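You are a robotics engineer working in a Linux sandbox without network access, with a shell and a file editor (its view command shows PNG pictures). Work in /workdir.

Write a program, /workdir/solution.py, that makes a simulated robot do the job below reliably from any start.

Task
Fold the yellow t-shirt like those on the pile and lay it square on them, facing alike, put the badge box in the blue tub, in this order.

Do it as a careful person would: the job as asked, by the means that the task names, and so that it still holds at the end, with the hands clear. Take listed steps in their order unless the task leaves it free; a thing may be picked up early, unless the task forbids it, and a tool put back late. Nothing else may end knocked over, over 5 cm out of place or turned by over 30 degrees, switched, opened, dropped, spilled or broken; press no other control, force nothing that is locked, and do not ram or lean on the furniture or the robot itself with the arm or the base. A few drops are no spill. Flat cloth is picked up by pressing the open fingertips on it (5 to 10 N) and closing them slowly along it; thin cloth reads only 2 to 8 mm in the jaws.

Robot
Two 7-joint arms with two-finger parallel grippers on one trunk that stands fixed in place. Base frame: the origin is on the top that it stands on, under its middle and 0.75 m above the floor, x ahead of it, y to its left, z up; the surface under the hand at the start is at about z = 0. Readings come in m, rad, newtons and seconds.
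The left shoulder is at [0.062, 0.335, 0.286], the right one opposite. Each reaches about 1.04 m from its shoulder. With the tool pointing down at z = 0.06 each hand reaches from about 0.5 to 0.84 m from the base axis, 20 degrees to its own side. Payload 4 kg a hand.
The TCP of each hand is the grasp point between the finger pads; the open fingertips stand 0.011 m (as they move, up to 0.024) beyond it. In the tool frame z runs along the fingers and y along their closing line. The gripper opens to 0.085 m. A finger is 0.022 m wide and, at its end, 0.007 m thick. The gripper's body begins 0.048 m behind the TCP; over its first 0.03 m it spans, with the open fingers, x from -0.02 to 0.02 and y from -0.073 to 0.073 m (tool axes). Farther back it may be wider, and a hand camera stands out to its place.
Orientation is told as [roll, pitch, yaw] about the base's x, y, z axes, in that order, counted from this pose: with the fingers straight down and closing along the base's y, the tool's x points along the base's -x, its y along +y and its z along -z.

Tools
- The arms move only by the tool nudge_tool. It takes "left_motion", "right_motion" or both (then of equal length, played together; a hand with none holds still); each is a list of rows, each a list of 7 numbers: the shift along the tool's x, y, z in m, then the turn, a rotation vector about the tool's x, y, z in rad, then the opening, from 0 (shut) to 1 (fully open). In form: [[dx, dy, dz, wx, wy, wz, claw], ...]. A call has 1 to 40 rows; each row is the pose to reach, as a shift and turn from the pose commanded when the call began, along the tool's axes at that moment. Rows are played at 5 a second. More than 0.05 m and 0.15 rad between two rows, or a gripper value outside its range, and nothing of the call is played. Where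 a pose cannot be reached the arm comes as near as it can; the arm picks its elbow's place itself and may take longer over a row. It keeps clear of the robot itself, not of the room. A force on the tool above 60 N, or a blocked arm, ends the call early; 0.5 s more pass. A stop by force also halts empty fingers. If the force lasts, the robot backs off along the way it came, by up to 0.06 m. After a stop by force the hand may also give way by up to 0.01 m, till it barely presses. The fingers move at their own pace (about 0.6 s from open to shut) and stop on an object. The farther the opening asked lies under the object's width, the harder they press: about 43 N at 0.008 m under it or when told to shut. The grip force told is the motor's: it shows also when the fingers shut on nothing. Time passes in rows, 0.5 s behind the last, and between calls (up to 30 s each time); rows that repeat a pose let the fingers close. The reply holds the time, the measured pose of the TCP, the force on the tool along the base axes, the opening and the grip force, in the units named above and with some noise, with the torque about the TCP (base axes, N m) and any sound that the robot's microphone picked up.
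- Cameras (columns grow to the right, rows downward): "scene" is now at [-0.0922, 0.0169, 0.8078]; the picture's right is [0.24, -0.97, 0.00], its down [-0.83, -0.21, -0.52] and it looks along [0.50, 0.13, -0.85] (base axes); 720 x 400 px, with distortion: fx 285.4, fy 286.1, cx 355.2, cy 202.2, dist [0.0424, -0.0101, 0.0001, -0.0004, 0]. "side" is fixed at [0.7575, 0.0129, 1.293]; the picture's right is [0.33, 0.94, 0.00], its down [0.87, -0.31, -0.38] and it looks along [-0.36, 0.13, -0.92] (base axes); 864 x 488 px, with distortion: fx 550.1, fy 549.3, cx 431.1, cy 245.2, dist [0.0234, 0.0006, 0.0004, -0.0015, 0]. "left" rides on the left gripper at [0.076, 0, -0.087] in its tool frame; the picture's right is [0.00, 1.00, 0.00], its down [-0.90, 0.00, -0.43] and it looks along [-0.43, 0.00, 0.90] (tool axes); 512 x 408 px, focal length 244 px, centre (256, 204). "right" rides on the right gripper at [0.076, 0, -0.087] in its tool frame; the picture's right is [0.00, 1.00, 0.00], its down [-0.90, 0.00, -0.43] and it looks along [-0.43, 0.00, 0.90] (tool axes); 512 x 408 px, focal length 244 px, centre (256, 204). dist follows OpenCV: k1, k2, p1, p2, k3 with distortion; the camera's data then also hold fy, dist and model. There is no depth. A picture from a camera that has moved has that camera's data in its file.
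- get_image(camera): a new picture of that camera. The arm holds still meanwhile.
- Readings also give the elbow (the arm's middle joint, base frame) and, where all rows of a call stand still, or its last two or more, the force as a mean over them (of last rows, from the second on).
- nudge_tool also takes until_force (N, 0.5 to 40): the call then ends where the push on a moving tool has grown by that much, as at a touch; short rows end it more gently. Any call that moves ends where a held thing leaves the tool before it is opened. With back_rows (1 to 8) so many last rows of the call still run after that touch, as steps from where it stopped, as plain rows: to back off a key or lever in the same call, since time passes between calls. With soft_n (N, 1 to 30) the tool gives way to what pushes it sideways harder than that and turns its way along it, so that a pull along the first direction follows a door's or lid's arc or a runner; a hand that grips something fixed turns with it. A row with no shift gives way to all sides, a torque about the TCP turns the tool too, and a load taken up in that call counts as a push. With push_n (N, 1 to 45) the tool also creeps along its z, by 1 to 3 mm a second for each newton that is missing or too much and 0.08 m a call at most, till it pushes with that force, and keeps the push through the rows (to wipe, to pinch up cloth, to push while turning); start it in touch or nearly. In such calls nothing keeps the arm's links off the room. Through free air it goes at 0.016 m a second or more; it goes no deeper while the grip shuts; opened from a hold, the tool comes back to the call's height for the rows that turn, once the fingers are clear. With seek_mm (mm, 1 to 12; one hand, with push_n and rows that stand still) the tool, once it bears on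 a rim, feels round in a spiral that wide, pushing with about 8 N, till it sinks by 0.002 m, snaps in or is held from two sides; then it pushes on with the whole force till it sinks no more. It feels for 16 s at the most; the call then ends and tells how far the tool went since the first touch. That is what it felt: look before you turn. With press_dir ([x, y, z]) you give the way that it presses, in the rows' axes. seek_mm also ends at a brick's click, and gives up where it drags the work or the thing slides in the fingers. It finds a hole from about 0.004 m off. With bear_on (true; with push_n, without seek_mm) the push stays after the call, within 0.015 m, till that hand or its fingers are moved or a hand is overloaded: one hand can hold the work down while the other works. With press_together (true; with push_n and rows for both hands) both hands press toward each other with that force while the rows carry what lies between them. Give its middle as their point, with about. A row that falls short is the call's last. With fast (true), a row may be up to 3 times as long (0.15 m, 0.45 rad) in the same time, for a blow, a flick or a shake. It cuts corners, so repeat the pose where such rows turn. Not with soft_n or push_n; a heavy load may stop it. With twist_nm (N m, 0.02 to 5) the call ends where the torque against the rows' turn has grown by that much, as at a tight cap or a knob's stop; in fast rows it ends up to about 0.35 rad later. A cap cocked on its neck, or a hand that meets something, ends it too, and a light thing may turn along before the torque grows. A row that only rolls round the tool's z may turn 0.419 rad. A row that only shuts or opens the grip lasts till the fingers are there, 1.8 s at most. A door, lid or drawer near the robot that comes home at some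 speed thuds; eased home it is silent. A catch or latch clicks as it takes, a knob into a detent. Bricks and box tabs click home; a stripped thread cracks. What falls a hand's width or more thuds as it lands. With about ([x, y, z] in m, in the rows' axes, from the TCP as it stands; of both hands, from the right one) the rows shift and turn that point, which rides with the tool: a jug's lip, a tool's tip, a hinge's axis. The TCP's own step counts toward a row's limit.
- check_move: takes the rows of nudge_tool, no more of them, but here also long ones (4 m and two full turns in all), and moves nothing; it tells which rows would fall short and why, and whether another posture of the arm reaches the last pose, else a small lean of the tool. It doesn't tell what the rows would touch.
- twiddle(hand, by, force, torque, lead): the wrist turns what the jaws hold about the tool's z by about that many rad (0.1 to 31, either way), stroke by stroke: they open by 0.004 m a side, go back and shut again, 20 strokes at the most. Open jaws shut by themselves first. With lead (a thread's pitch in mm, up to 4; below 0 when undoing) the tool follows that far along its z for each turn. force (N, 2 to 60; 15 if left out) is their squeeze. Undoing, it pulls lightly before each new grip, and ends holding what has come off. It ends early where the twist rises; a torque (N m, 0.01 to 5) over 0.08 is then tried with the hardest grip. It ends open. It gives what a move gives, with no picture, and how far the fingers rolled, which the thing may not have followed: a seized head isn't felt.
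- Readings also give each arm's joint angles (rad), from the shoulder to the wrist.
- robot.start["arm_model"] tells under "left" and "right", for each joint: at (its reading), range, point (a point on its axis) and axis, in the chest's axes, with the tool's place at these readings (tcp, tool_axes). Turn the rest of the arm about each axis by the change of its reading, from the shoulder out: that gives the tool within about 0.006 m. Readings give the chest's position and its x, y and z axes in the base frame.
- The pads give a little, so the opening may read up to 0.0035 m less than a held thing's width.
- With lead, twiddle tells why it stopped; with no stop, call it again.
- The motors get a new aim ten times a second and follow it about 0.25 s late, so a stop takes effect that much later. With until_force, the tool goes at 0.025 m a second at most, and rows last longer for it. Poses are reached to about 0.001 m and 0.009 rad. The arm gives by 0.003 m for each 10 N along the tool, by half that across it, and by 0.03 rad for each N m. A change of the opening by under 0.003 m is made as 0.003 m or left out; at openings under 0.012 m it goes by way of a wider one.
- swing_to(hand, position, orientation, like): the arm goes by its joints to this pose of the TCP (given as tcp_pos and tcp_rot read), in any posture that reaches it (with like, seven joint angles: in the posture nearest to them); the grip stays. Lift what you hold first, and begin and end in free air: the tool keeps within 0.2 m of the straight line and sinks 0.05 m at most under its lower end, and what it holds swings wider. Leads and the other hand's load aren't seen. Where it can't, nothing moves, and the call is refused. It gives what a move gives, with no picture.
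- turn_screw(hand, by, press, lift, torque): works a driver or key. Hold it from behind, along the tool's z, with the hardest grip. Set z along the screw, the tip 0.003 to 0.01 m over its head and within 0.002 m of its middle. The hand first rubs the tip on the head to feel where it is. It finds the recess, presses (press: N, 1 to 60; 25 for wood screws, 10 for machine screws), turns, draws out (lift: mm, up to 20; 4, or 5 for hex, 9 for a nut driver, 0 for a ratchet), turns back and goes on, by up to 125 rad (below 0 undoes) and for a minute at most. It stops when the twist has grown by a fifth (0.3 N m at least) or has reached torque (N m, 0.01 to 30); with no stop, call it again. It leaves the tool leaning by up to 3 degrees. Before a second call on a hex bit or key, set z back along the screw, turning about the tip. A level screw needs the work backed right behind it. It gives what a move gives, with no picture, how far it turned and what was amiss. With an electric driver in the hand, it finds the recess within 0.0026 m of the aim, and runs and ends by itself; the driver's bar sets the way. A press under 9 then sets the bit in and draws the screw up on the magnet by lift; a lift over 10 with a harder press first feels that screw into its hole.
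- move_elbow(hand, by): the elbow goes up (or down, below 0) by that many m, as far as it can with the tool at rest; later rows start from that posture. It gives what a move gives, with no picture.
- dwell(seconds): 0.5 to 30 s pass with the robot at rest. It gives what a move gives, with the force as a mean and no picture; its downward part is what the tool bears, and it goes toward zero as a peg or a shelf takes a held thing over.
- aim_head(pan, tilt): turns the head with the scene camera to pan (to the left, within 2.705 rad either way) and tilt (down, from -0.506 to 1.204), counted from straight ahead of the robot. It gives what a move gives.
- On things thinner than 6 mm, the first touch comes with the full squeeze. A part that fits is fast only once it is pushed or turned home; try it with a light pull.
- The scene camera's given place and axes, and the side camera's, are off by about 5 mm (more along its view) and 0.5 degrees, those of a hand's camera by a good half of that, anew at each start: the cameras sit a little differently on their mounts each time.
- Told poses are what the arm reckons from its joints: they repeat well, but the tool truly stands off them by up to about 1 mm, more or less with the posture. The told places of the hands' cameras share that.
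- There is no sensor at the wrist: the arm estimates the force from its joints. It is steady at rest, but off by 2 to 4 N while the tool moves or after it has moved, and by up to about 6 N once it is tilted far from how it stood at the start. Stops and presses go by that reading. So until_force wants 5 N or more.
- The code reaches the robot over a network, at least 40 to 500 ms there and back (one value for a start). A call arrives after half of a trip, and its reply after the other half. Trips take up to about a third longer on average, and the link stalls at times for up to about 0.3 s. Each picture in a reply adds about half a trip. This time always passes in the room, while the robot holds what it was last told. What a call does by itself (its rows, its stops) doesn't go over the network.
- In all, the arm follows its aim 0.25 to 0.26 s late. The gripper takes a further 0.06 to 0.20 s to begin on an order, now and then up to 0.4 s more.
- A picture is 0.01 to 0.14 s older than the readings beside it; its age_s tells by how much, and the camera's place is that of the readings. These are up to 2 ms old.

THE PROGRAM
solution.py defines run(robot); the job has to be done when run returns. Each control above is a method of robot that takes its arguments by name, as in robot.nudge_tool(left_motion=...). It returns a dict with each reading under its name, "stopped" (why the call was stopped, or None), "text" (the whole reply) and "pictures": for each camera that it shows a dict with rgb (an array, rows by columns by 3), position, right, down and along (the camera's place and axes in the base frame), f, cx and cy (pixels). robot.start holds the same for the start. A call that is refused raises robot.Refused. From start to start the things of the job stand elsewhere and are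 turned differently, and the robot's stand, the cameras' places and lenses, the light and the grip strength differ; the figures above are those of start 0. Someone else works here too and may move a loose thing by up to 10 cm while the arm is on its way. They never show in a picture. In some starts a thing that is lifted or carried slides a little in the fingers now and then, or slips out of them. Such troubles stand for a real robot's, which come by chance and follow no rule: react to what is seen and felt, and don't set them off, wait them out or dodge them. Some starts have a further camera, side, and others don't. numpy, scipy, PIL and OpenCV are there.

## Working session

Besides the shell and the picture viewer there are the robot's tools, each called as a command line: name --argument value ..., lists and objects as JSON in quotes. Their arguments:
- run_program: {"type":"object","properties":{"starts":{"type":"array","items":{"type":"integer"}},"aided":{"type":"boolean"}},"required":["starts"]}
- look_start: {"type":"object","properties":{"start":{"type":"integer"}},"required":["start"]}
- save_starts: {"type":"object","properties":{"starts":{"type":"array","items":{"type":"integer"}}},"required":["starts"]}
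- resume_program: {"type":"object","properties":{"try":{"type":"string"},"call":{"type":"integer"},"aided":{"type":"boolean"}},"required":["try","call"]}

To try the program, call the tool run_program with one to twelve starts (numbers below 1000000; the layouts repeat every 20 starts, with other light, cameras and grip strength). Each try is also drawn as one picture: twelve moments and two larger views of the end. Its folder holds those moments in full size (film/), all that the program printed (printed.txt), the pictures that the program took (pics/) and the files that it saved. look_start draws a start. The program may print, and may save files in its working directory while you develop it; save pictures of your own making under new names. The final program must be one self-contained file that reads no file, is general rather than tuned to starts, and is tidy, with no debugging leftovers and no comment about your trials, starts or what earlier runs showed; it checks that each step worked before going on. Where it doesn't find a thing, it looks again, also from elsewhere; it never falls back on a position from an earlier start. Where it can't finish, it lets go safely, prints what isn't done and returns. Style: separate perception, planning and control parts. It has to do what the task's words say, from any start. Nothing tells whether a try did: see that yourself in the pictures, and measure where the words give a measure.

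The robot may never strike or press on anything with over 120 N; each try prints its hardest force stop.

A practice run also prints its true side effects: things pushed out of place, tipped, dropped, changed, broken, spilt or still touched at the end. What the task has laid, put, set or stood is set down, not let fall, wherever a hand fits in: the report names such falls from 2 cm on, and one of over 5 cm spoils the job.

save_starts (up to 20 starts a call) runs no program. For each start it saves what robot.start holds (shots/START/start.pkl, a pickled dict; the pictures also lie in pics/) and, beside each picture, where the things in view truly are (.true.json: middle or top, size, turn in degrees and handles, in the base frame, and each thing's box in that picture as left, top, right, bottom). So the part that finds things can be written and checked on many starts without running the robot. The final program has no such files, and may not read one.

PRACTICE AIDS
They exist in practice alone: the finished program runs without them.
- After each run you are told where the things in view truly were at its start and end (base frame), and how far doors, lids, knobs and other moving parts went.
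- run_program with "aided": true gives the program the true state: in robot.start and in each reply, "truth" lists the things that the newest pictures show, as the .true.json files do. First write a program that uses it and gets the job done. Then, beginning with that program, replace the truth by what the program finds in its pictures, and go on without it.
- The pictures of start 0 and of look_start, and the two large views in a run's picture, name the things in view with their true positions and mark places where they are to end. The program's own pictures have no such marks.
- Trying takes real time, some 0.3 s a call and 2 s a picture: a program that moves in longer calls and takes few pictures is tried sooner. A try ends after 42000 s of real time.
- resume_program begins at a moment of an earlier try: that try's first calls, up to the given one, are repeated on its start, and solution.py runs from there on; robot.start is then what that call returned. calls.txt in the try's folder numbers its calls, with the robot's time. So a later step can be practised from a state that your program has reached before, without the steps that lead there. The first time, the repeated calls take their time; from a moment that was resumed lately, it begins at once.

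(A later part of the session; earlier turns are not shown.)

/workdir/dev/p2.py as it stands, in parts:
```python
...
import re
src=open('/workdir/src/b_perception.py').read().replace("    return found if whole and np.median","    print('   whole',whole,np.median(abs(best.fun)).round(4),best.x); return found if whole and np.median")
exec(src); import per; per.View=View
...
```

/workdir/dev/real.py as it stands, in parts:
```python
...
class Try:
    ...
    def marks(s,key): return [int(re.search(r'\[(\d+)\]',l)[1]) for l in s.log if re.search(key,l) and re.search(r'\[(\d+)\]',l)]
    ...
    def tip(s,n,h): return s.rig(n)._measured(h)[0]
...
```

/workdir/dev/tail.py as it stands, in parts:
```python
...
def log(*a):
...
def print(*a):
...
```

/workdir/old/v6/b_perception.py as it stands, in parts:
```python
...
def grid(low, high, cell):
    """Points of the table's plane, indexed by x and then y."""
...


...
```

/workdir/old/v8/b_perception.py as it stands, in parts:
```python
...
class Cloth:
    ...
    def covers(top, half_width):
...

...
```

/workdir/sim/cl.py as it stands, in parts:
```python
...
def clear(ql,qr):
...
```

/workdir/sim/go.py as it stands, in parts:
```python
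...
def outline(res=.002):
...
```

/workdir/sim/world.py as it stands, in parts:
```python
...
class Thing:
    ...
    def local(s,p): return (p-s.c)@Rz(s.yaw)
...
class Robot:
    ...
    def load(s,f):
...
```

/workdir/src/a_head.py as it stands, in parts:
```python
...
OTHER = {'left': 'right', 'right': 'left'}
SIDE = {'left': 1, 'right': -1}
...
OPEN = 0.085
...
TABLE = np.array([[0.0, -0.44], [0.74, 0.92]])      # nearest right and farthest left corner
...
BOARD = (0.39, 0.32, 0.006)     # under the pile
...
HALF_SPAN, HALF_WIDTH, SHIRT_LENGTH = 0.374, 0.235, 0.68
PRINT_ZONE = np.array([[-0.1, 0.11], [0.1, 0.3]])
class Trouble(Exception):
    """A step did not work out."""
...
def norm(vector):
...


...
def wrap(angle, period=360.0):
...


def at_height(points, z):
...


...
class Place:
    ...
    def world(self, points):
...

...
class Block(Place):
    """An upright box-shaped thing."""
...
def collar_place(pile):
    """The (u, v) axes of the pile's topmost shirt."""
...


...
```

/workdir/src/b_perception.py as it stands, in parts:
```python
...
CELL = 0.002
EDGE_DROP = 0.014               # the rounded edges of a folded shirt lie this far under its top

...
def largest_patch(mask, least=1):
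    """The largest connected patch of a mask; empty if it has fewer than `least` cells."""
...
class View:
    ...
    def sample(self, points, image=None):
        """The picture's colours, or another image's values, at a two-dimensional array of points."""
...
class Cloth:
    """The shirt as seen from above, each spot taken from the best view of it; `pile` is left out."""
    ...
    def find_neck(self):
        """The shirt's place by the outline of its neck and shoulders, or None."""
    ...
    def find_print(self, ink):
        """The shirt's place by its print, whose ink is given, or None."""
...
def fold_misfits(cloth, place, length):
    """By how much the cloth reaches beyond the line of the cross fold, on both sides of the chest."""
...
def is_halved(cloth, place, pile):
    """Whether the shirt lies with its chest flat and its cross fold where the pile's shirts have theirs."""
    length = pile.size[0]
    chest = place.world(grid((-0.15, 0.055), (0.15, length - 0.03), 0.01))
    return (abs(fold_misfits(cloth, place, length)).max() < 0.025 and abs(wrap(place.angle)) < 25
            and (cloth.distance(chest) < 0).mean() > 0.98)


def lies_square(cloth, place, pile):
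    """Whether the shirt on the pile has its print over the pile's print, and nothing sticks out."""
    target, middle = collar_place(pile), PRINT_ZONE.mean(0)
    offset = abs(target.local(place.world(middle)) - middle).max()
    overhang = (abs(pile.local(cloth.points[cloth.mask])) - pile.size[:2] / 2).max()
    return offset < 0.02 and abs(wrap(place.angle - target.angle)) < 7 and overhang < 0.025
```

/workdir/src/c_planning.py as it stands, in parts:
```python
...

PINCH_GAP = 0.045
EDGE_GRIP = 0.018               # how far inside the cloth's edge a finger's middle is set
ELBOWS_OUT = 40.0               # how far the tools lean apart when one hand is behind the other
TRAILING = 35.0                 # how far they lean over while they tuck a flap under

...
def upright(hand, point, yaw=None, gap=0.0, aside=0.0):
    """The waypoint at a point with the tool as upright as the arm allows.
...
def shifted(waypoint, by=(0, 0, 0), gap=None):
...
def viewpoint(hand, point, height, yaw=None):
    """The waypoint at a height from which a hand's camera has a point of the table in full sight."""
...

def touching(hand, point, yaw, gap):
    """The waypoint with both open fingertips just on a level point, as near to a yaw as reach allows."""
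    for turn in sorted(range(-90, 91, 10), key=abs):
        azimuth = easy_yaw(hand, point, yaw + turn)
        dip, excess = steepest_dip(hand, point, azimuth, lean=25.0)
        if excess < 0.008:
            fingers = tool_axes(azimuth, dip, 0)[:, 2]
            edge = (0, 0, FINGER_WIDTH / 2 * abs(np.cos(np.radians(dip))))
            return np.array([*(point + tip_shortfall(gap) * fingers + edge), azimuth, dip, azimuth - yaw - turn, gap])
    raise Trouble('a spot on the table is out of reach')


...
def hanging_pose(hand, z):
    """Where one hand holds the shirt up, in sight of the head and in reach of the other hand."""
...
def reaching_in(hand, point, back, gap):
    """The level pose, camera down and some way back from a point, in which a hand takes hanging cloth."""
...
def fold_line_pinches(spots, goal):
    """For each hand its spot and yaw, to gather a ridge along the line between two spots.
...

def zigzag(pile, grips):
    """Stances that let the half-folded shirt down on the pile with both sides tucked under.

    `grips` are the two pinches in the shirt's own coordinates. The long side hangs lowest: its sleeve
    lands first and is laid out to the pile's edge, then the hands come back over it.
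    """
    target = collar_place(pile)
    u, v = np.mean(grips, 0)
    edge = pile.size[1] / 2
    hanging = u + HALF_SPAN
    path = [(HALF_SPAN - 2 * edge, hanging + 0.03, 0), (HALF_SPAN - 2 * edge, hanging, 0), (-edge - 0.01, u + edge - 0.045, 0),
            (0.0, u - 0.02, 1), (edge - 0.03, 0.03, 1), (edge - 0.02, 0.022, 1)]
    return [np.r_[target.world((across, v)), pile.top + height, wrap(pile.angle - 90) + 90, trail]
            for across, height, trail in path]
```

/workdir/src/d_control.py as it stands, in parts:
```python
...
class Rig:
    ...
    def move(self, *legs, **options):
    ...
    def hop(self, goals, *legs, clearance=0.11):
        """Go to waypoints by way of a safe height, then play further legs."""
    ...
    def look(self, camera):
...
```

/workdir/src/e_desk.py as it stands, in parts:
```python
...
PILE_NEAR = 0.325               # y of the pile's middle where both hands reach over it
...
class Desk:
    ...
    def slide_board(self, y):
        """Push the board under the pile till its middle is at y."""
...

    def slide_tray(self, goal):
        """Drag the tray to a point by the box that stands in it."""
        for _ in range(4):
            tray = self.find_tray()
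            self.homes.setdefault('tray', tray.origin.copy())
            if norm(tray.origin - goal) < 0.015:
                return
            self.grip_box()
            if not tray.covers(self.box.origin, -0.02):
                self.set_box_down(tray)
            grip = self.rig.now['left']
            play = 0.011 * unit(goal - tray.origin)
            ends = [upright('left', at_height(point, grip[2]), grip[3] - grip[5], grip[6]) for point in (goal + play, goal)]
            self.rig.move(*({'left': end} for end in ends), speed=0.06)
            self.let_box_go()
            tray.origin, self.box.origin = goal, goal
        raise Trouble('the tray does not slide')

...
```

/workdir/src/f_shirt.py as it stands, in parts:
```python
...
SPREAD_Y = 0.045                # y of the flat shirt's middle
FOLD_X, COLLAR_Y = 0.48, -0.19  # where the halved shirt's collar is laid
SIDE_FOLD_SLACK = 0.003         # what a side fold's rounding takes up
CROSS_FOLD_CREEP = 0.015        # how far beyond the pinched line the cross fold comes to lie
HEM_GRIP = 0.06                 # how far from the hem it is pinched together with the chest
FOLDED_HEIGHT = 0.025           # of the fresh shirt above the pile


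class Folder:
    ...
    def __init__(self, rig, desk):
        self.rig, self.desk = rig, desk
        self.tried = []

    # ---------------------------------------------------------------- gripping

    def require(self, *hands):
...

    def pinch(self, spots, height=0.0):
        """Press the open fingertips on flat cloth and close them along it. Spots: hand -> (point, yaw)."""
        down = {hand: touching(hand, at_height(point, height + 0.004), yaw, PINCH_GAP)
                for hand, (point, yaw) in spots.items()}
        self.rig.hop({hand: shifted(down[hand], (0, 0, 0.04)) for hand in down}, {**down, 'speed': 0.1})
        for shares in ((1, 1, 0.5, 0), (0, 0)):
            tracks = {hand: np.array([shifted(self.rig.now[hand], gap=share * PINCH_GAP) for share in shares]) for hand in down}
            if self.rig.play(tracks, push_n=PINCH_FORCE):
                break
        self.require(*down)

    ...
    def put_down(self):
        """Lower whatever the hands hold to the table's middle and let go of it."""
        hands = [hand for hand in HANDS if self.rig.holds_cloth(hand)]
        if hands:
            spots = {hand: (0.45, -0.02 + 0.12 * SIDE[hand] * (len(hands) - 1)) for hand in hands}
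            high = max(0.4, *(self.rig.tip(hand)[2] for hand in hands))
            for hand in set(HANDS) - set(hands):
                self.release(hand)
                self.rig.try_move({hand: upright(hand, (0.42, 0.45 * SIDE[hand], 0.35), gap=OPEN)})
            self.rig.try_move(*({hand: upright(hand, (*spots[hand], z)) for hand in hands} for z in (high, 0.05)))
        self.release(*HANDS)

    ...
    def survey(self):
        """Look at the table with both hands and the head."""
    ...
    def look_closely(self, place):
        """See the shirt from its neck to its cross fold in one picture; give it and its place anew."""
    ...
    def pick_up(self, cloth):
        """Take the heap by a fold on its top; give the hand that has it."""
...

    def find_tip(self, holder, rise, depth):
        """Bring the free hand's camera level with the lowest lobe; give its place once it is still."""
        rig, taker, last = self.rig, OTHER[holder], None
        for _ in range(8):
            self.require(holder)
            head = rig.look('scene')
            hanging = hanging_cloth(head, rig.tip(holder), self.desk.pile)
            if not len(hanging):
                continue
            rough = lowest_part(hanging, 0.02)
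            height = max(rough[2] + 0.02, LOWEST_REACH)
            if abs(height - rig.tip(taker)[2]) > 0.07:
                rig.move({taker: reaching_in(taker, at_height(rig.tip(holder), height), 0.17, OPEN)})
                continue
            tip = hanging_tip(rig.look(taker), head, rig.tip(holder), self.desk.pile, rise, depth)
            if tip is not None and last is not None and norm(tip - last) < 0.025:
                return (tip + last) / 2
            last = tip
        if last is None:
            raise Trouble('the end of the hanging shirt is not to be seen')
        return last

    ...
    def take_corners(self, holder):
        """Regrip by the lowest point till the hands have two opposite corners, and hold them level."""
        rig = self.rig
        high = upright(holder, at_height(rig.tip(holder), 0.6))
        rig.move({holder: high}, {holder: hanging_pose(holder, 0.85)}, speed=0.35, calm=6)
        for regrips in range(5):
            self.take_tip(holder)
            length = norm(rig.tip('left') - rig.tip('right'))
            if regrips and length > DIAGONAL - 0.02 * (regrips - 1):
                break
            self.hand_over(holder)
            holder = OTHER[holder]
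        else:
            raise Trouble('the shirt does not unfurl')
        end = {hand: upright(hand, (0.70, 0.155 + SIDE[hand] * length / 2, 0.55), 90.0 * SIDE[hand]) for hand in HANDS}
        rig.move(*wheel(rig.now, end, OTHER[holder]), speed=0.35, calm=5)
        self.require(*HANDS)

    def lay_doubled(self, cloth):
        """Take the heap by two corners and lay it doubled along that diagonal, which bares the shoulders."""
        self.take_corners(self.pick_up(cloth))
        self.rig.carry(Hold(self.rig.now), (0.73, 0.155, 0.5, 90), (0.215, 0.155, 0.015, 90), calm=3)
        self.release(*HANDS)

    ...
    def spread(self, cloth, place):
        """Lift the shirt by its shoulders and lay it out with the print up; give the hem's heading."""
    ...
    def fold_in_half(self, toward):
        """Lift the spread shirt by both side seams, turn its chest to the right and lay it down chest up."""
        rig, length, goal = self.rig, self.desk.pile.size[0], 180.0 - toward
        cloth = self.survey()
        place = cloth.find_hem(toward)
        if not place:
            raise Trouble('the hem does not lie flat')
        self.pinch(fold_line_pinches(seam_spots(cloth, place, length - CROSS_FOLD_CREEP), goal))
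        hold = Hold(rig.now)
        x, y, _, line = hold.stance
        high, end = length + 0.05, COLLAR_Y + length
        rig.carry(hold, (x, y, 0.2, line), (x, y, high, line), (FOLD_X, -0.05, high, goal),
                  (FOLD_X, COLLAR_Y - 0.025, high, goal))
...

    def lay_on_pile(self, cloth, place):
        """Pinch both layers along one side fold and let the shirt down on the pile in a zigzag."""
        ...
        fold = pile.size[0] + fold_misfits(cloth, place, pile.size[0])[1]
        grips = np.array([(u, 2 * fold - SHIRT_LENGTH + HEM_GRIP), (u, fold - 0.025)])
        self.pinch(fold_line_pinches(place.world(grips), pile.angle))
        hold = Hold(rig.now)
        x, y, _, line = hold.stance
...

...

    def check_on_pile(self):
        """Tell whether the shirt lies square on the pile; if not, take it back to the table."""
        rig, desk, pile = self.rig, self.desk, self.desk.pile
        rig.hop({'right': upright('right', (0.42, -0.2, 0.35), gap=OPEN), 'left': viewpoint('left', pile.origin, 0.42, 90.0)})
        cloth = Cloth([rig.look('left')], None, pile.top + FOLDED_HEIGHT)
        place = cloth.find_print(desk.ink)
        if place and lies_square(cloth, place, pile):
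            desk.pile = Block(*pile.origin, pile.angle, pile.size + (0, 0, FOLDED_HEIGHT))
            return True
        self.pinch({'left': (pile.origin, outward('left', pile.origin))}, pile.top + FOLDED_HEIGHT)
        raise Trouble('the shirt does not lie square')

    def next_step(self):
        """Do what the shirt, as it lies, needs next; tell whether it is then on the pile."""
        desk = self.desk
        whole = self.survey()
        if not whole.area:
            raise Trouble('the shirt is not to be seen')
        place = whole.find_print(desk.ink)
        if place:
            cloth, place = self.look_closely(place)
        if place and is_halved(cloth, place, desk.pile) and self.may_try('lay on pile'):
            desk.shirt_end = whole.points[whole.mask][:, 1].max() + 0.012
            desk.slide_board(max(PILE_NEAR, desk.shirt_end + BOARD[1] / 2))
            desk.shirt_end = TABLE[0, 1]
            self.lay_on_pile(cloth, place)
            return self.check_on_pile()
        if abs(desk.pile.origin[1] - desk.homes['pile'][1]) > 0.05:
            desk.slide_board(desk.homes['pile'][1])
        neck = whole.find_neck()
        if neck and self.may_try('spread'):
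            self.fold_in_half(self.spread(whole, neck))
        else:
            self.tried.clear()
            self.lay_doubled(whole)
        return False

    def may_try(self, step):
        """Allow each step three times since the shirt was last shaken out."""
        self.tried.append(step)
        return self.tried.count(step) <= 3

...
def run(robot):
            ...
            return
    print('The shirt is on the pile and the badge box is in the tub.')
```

View /workdir/sim/v.png

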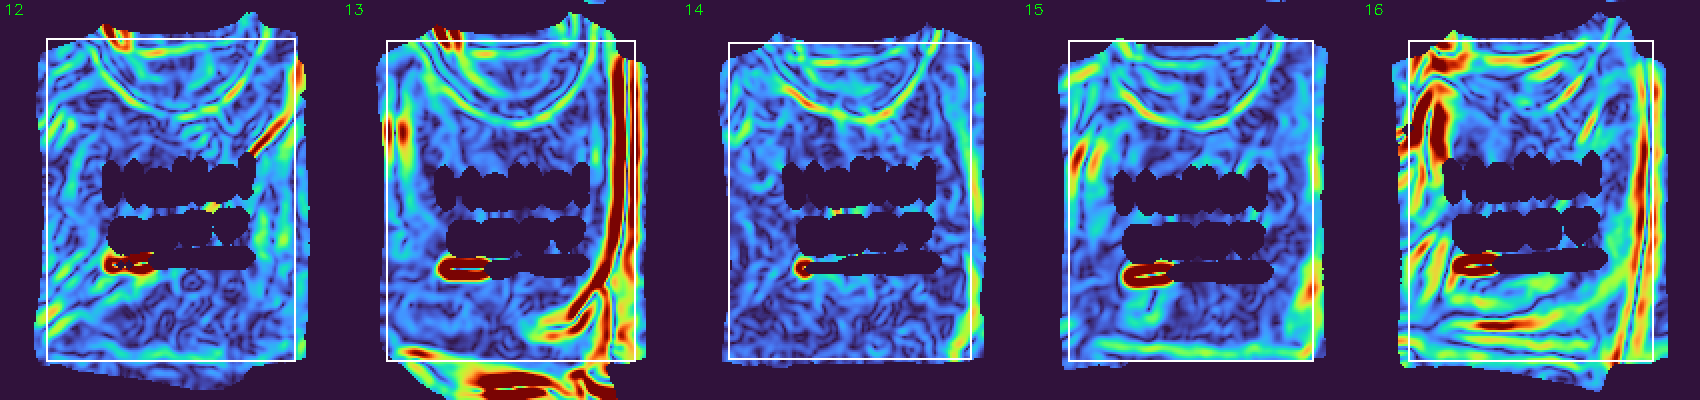

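```bash
cd /workdir; grep -h hanging_tip runs/012_start1[26]/log.txt | cut -c1-70; python - <<'E'
import re
def sub(f,a,b):
    s=open(f).read(); assert s.count(a)==1,(f,a,s.count(a)); open(f,'w').write(s.replace(a,b))
P='src/c_planning.py'
sub(P,"""PINCH_GAP = 0.045
""","""PINCH_GAP = 0.045
DEEP_PINCH_GAP = 0.07           # gathers a ridge tall enough to take the layer underneath along
""")
s=open(P).read(); i=s.index('def zigzag(')
s=s[:i]+'''def zigzag(pile, grips):
    """Stances that let the half-folded shirt down on the pile with both sides tucked under.

    `grips` are the two pinches in the shirt's own coordinates. The long side hangs lowest: its sleeve
    lands first and is laid out to the pile's edge, then the hands come back over it.
    """
    target = collar_place(pile)
    u, v = np.mean(grips, 0) - (DEEP_PINCH_GAP / 2, 0)      # of the cloth at the fingertips
    edge = pile.size[1] / 2
    landing, hanging = HALF_SPAN - 2 * edge, u + HALF_SPAN
    path = [(landing, hanging + 0.05, 0), (landing, hanging + 0.02, 0), (-edge - 0.01, u + edge - 0.022, 0),
            (0.0, u, 1), (u - 0.01, 0.03, 1), (u, 0.022, 1)]
    return [np.r_[target.world((across, v + HANGING_SKEW * (1 - trail))), pile.top + height,
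                  wrap(pile.angle - 90) + 90, trail] for across, height, trail in path]

'''
open(P,'w').write(s)
sub(P,"""TRAILING = 35.0 ""","""HANGING_SKEW = 0.008            # how far the halved shirt's far side hangs toward the collar
TRAILING = 35.0 """)

B='src/b_perception.py'
s=open(B).read(); i=s.index('def lies_square(')
s=s[:i]+'''def creased_area(view, place, pile):
    """The area well inside the pile's outline that shows a crease or an edge, print and collar aside."""
    points = pile.world(grid(-pile.size[:2] / 2, pile.size[:2] / 2, CELL))
    colours = view.sample(at_height(points, pile.top + FOLDED_HEIGHT))
    u, v = np.moveaxis(place.local(points), -1, 0)
    plain = (abs(u) > np.where(v < 0.125, 0.1, 0.088)) | (v > 0.28)
    slope = ndimage.gaussian_gradient_magnitude(np.log(colours[..., :2].sum(-1) + 10), 2) / CELL
    return (plain & pile.covers(points, -0.024) & (v > 0.07) & (slope > 22)).sum() * CELL ** 2


def overhang(cloth, pile):
    """How far cloth reaches beyond the pile's outline."""
    broad = ndimage.binary_opening(cloth.mask, iterations=5)
    return (abs(pile.local(cloth.points[largest_patch(broad)])) - pile.size[:2] / 2).max(initial=0)


def lies_square(view, cloth, place, pile):
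    """Whether the shirt on the pile is smooth, has its print over the pile's and does not stick out."""
    target, middle = collar_place(pile), PRINT_ZONE.mean(0)
    offset = abs(target.local(place.world(middle)) - middle).max()
    return (offset < 0.018 and abs(wrap(place.angle - target.angle)) < 6 and overhang(cloth, pile) < 0.02
            and creased_area(view, place, pile) < 0.0006)

'''
open(B,'w').write(s)
sub(B,"""EDGE_DROP = 0.014 ""","""FOLDED_HEIGHT = 0.022           # of the fresh shirt above the pile
EDGE_DROP = 0.014 """)
sub(B,"abs(fold_misfits(cloth, place, length)).max() < 0.025","abs(fold_misfits(cloth, place, length) - 0.004).max() < 0.021")

F='src/f_shirt.py'
sub(F,"""CROSS_FOLD_CREEP = 0.015        # how far beyond the pinched line the cross fold comes to lie
HEM_GRIP = 0.06                 # how far from the hem it is pinched together with the chest
FOLDED_HEIGHT = 0.025           # of the fresh shirt above the pile
""","""CROSS_FOLD_SLACK = 0.025        # what the cross fold's rounding takes up
HEM_GRIP = 0.038                # how far from the hem it is pinched together with the chest
FOLD_GRIP = 0.012               # how far from the cross fold's edge it is pinched
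COLLAR_GRIP = (0.09, 0.035)     # (u, v) beside the collar, where even the folded shirt is one layer
LAYS = 4                        # how often the shirt is laid on the pile at the most
""")
sub(F,"FOLD_X, COLLAR_Y = 0.48, -0.19 ","FOLD_X, COLLAR_Y = 0.48, -0.195")
sub(F,"""        self.tried = []

""","""        self.tried = []
        self.lays = 0

""")
sub(F,"def pinch(self, spots, height=0.0):","def pinch(self, spots, height=0.0, gap=PINCH_GAP):")
sub(F,"yaw, PINCH_GAP)\n                for hand","yaw, gap)\n                for hand")
sub(F,"""        for shares in ((1, 1, 0.5, 0), (0, 0)):
            tracks = {hand: np.array([shifted(self.rig.now[hand], gap=share * PINCH_GAP) for share in shares]) for hand in down}
""","""        closing = np.r_[gap, np.linspace(gap, 0.007, int(gap / 0.025) + 2), 0]
        for gaps in (closing, (0, 0)):
            tracks = {hand: np.array([shifted(self.rig.now[hand], gap=step) for step in gaps]) for hand in down}
""")
sub(F,"high = max(0.4, *(self.rig.tip(hand)[2] for hand in hands))","high = max(0.4 if len(hands) > 1 else 0.65, *(self.rig.tip(hand)[2] for hand in hands))")
sub(F,"""    def find_tip(self, holder""","""    def pick_up_by_collar(self, place, height):
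        \"\"\"Take the shirt beside its collar, from where it unfurls best; give the hand that has it.\"\"\"
        hand = 'left' if place.origin[1] > 0.5 else 'right'
        spot = place.world(np.multiply(COLLAR_GRIP, (-SIDE[hand], 1)))
        self.rig.hop({OTHER[hand]: upright(OTHER[hand], (0.42, 0.62 * SIDE[OTHER[hand]], 0.4), gap=OPEN)})
        self.pinch({hand: (spot, place.angle + 90)}, height)
        return hand

    def hang_up(self, holder, height):
        \"\"\"Raise the shirt clear of the table, which is then cleared, and make the other hand ready.\"\"\"
        rig, taker = self.rig, OTHER[holder]
        high = upright(holder, at_height(rig.tip(holder), 0.6))
        rig.move({holder: high}, {holder: hanging_pose(holder, height)}, speed=0.35, calm=6)
        self.require(holder)
        if holder == 'right':
            self.desk.send_board_home()
        ready = reaching_in(taker, (0.6, 0.1 * SIDE[taker], 0.35), 0.2, OPEN)
        if norm(ready[:3] - rig.tip(taker)) > 0.03:
            rig.hop({taker: ready})

    def find_tip(self, holder""")
sub(F,"""        high = upright(holder, at_height(rig.tip(holder), 0.6))
        rig.move({holder: high}, {holder: hanging_pose(holder, 0.85)}, speed=0.35, calm=6)
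        for regrips""","""        for regrips""")
sub(F,"""    def lay_doubled(self, cloth):
        \"\"\"Take the heap by two corners and lay it doubled along that diagonal, which bares the shoulders.\"\"\"
        self.take_corners(self.pick_up(cloth))
""","""    def lay_doubled(self, cloth, place, height=0.0):
        \"\"\"Take the shirt by two corners and lay it doubled along that diagonal, which bares the shoulders.\"\"\"
        self.tried.clear()
        holder = self.pick_up_by_collar(place, height) if place else self.pick_up(cloth)
        self.hang_up(holder, 0.97 if place else 0.85)
        self.take_corners(holder)
""")
sub(F,"length - CROSS_FOLD_CREEP","length")
sub(F,"""        grips = np.array([(u, 2 * fold - SHIRT_LENGTH + HEM_GRIP), (u, fold - 0.025)])
        self.pinch(fold_line_pinches(place.world(grips), pile.angle))
""","""        hem = 2 * fold + CROSS_FOLD_SLACK - SHIRT_LENGTH
        grips = np.array([(u, hem + HEM_GRIP), (u, fold - FOLD_GRIP)])
        self.pinch(fold_line_pinches(place.world(grips), pile.angle), gap=DEEP_PINCH_GAP)
""")
s=open(F).read(); i=s.index('    def check_on_pile'); j=s.index('    def may_try')
s=s[:i]+'''    def check_on_pile(self):
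        """Tell whether the shirt stays on the pile; if it does not lie square, begin it anew."""
        rig, desk, pile = self.rig, self.desk, self.desk.pile
        rig.hop({'right': upright('right', (0.42, -0.2, 0.35), gap=OPEN), 'left': viewpoint('left', pile.origin, 0.42, 90.0)})
        view = rig.look('left')
        cloth = Cloth([view], None, pile.top + FOLDED_HEIGHT / 2)
        place = cloth.find_print(desk.ink)
        self.lays += 1
        self.neat = bool(place) and lies_square(view, cloth, place, pile)
        if self.neat or self.lays == LAYS:
            desk.pile = Block(*pile.origin, pile.angle, pile.size + (0, 0, FOLDED_HEIGHT))
            return True
        print('Trying again: the shirt does not lie square.')
        self.lay_doubled(cloth, place or collar_place(pile), pile.top)
        return False

    def next_step(self):
        """Do what the shirt, as it lies, needs next; tell whether it is then on the pile."""
        desk = self.desk
        whole = self.survey()
        if not whole.area:
            raise Trouble('the shirt is not to be seen')
        place = whole.find_print(desk.ink)
        if place:
            cloth, place = self.look_closely(place)
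        if place and is_halved(cloth, place, desk.pile) and self.may_try('lay on pile'):
            desk.shirt_end = whole.points[whole.mask][:, 1].max() + 0.012
            desk.slide_board(max(PILE_NEAR, desk.shirt_end + BOARD[1] / 2))
            desk.shirt_end = TABLE[0, 1]
            self.lay_on_pile(cloth, place)
            return self.check_on_pile()
        desk.send_board_home()
        neck = None if place else whole.find_neck()
        if neck and self.may_try('spread'):
            self.fold_in_half(self.spread(whole, neck))
        else:
            self.lay_doubled(whole, place)
        return False

'''+s[j:]
s=s.replace("        self.lays = 0\n","        self.lays, self.neat = 0, False\n")
s=s.replace("    print('The shirt is on the pile and the badge box is in the tub.')","""    print('The badge box is in the tub, and the shirt is on the pile'
          + ('.' if folder.neat else ', but not done neatly.'))""")
open(F,'w').write(s)
sub('src/e_desk.py',"""    def slide_tray(self, goal):""","""    def send_board_home(self):
        if abs(self.pile.origin[1] - self.homes['pile'][1]) > 0.05:
            self.slide_board(self.homes['pile'][1])

    def slide_tray(self, goal):""")
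E
cat > dev/an8.py <<'E'
import sys; sys.path.insert(0,'/workdir/dev')
from real import *
for run,lanes in zip(sys.argv[1::2],sys.argv[2::2]):
  for lane in map(int,lanes.split(',')):
    T=Try(run,lane)
    for n in T.marks(r'< .*lies_square'):
        pile=T.pile(n); v=T.view(n,'left'); cl=Cloth([v],None,pile.top+FOLDED_HEIGHT/2); pl=cl.find_print(np.load(T.dir+'/ink.npy')); t=collar_place(pile); m=PRINT_ZONE.mean(0)
        L=pile.local(cl.points[largest_patch(ndimage.binary_opening(cl.mask,iterations=5))])
        print(run,lane,n,'offset',t.local(pl.world(m))-m,'angle %.1f'%wrap(pl.angle-t.angle),'over %.3f'%overhang(cl,pile),-(L.min(0)+pile.size[:2]/2),L.max(0)-pile.size[:2]/2,'creased %.1f cm2'%(1e4*creased_area(v,pl,pile)),lies_square(v,cl,pl,pile))
E
python dev/an8.py 012 12,13,14,15,16
```

```text
< [37] t=74.5 hanging_tip [ 0.601 -0.096  0.288]
< [39] t=74.5 hanging_tip [ 0.609 -0.094  0.288]
< [44] t=88.2 hanging_tip [0.652 0.067 0.232]
< [46] t=88.2 hanging_tip [0.693 0.062 0.234]
< [48] t=88.2 hanging_tip [0.651 0.067 0.232]
< [50] t=88.2 hanging_tip [0.649 0.068 0.233]
< [37] t=66.8 hanging_tip [ 0.609 -0.09   0.283]
< [39] t=66.8 hanging_tip [ 0.602 -0.09   0.282]
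< [44] t=78.5 hanging_tip [0.605 0.177 0.283]
< [50] t=80.9 hanging_tip [0.546 0.049 0.228]
< [52] t=80.9 hanging_tip [0.604 0.174 0.256]
< [54] t=80.9 hanging_tip [0.611 0.12  0.248]
< [56] t=80.9 hanging_tip [0.62  0.105 0.25 ]
012 12 113 offset [-0.006 -0.011] angle 3.0 over 0.040 [0.04  0.002] [ 0.016 -0.001] creased 2.3 cm2 False
012 13 117 offset [-0.002 -0.005] angle 2.4 over 0.051 [0.016 0.   ] [ 0.051 -0.002] creased 48.6 cm2 False
012 14 111 offset [-0.006 -0.008] angle 2.3 over 0.007 [ 0.007 -0.001] [-0.005 -0.003] creased 0.0 cm2 True
012 15 113 offset [ 0.001 -0.   ] angle 2.1 over 0.005 [0.005 0.   ] [-0.004 -0.001] creased 2.9 cm2 True
012 16 119 offset [ 0.011 -0.012] angle 2.5 over 0.017 [0.017 0.005] [ 0.017 -0.   ] creased 23.0 cm2 False
```

```bash
cd /workdir && ls && ls src dev old runs && wc -l src/* && cat build.sh && cat src/a_head.py
```

```text
__pycache__
build.sh
dev
old
pics
runs
shots
sim
solution.py
src
start0
dev:
an1.py
an2.py
an3.py
an4.py
an5.py
an6.py
an7.py
an8.py
b1.py
base.py
c1.py
col.py
d1.py
d2.py
d3.py
e2.py
e3.py
flap.py
geo.py
hm.py
kin.py
m1.py
m_left0.png
m_left1.png
m_scene0.png
m_scene1.png
m_side0.png
m_side1.png
mk.sh
mock.py
mont.py
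ortho.py
p1.py
p2.py
p3.py
per.py
pick.py
q1.py
q2.py
q3.py
q4.py
q5.py
q6.py
q7.py
real.py
t1.py
tail.py
tr.py
v.png
v2.png
v2.py
v3.py

old:
v10
v6
v7
v8
v9

runs:
002_start1
003_start0
004_start0
004_start1
004_start10
004_start11
004_start2
004_start3
004_start4
004_start5
004_start6
004_start7
004_start8
004_start9
005_start0
005_start1
005_start2
005_start3
006_start0
006_start1
006_start10
006_start11
006_start2
006_start3
006_start4
006_start5
006_start6
006_start7
006_start8
006_start9
007_start0
007_start1
007_start2
008_start0
008_start1
008_start2
008_start4
008_start7
009_start0
010_start1
010_start2
011_start0
011_start1
011_start2
012_start12
012_start13
012_start14
012_start15
012_start16

src:
a_head.py
b_perception.py
c_planning.py
d_control.py
e_desk.py
f_shirt.py
  126 src/a_head.py
  367 src/b_perception.py
  215 src/c_planning.py
  182 src/d_control.py
  214 src/e_desk.py
  328 src/f_shirt.py
 1432 total
#!/bin/bash
# build.sh            -> final solution.py
# build.sh MIN file   -> dev build with watchdog
cd /workdir
if [ $# -eq 0 ]; then cat src/?_*.py > solution.py
else m=$1; shift; { cat src/?_*.py; echo; echo "DEADLINE = $(( $(date +%s) + m*60 ))"; cat dev/tail.py "$@"; } > solution.py; fi
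python3 -m py_compile solution.py && echo built $(date) $(wc -l < solution.py)
"""Fold the yellow t-shirt onto the pile, then put the badge box in the blue tub.

The shirt is lifted and regripped by its lowest point until it hangs from two opposite corners. It
is laid out flat with the print up, and its lower half is folded under. Then it is pinched along one
side fold and let down on the pile in a zigzag, which tucks both sides under. The basket, the pile's
board and the box's tray are slid aside as far as the work needs, and slid back afterwards.

Lengths are in m and angles in degrees, in the base frame, unless said otherwise.
"""
import cv2
import numpy as np
from scipy import ndimage
from scipy.optimize import least_squares, minimize
from scipy.spatial.transform import Rotation

# ================================================================ what is known beforehand

HANDS = ('left', 'right')
OTHER = {'left': 'right', 'right': 'left'}
SIDE = {'left': 1, 'right': -1}
SHOULDER = {hand: np.array([0.06, 0.33 * SIDE[hand], 0.286]) for hand in HANDS}
HEAD = np.array([-0.16, 0.0, 0.875])
FINGERS_DOWN = np.diag([-1.0, 1.0, -1.0])
OPEN = 0.085
FINGER_WIDTH = 0.022
TIP = 0.024                     # shut fingertips beyond the TCP
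CAMERA = np.array([0.076, 0.0, -0.111])     # a hand's camera in the tool's axes, from the fingertips
SIGHT = np.array([-0.2, 0.0, 1.0])          # the middle of what it sees past the fingers
UPPER_ARM, FOREARM, WRIST_TO_TIP = 0.421, 0.314, 0.334
WRIST_REACH = (0.30, 0.705)     # easy distances from shoulder to wrist
WRIST_BEND, WRIST_ROLL = 103.0, 150.0
ROW_TIME = 0.2

TABLE = np.array([[0.0, -0.44], [0.74, 0.92]])      # nearest right and farthest left corner
BASKET = (0.31, 0.24, 0.06)
BOARD = (0.39, 0.32, 0.006)     # under the pile
BOX = (0.075, 0.05, 0.03)
TRAY = (0.105, 0.085, 0.009)
TUB = (0.15, 0.11, 0.035)
FLOOR_THICKNESS = 0.004         # of the tray and the tub

# Points of the flat shirt are (u, v): u from the middle outward, v from the neck downward.
TOP_EDGE = np.array([(0.0, 0.02), (0.04, 0.016), (0.077, 0.001), (0.092, 0.013), (0.212, 0.063), (0.374, 0.17)])
HALF_SPAN, HALF_WIDTH, SHIRT_LENGTH = 0.374, 0.235, 0.68
PRINT_ZONE = np.array([[-0.1, 0.11], [0.1, 0.3]])


class Trouble(Exception):
    """A step did not work out."""


# ================================================================ geometry

def norm(vector):
    return float(np.linalg.norm(vector))


def unit(vector):
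    return np.asarray(vector, float) / (norm(vector) + 1e-12)


def heading(vector):
    return float(np.degrees(np.arctan2(vector[1], vector[0])))


def direction(angle):
    return np.array([np.cos(np.radians(angle)), np.sin(np.radians(angle))])


def wrap(angle, period=360.0):
    return (angle + period / 2) % period - period / 2


def at_height(points, z):
    points = np.asarray(points, float)[..., :2]
    return np.concatenate([points, np.full(points.shape[:-1] + (1,), float(z))], -1)


def grid(low, high, cell):
    """Points of a plane, indexed by their first and then their second coordinate."""
    return np.stack(np.meshgrid(*(np.arange(a, b, cell) for a, b in zip(low, high)), indexing='ij'), -1)


class Place:
    """A flat thing's own axes on the table: the first points to `angle`, the second to its left."""

    def __init__(self, x, y, angle):
        self.origin = np.array([x, y], float)
        self.angle = float(angle)
        self.axes = np.array([direction(angle), direction(angle + 90)])

    def world(self, points):
        return self.origin + np.asarray(points, float) @ self.axes

    def local(self, points):
        return (np.asarray(points, float)[..., :2] - self.origin) @ self.axes.T


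class Block(Place):
    """An upright box-shaped thing."""

    def __init__(self, x, y, angle, size, foot=0.0):
        super().__init__(x, y, angle)
        self.size = np.array(size, float)
        self.foot, self.top = foot, foot + size[2]

    def corners(self, margin=0.0):
        return self.world(np.array([(1, 1), (-1, 1), (-1, -1), (1, -1)]) * (self.size[:2] / 2 + margin))

    def vertices(self):
        return np.vstack([at_height(self.corners(), z) for z in (self.foot, self.top)])

    def covers(self, points, margin=0.0):
        return (abs(self.local(points)) < self.size[:2] / 2 + margin).all(-1)


def collar_place(pile):
    """The (u, v) axes of the pile's topmost shirt."""
    return Place(*pile.world((-pile.size[0] / 2, 0)), pile.angle - 90)


def top_edge(u):
    """The points of the shirt's neckline and shoulders at some u."""
    return np.stack([u, np.interp(np.abs(u), *TOP_EDGE.T)], -1)
```

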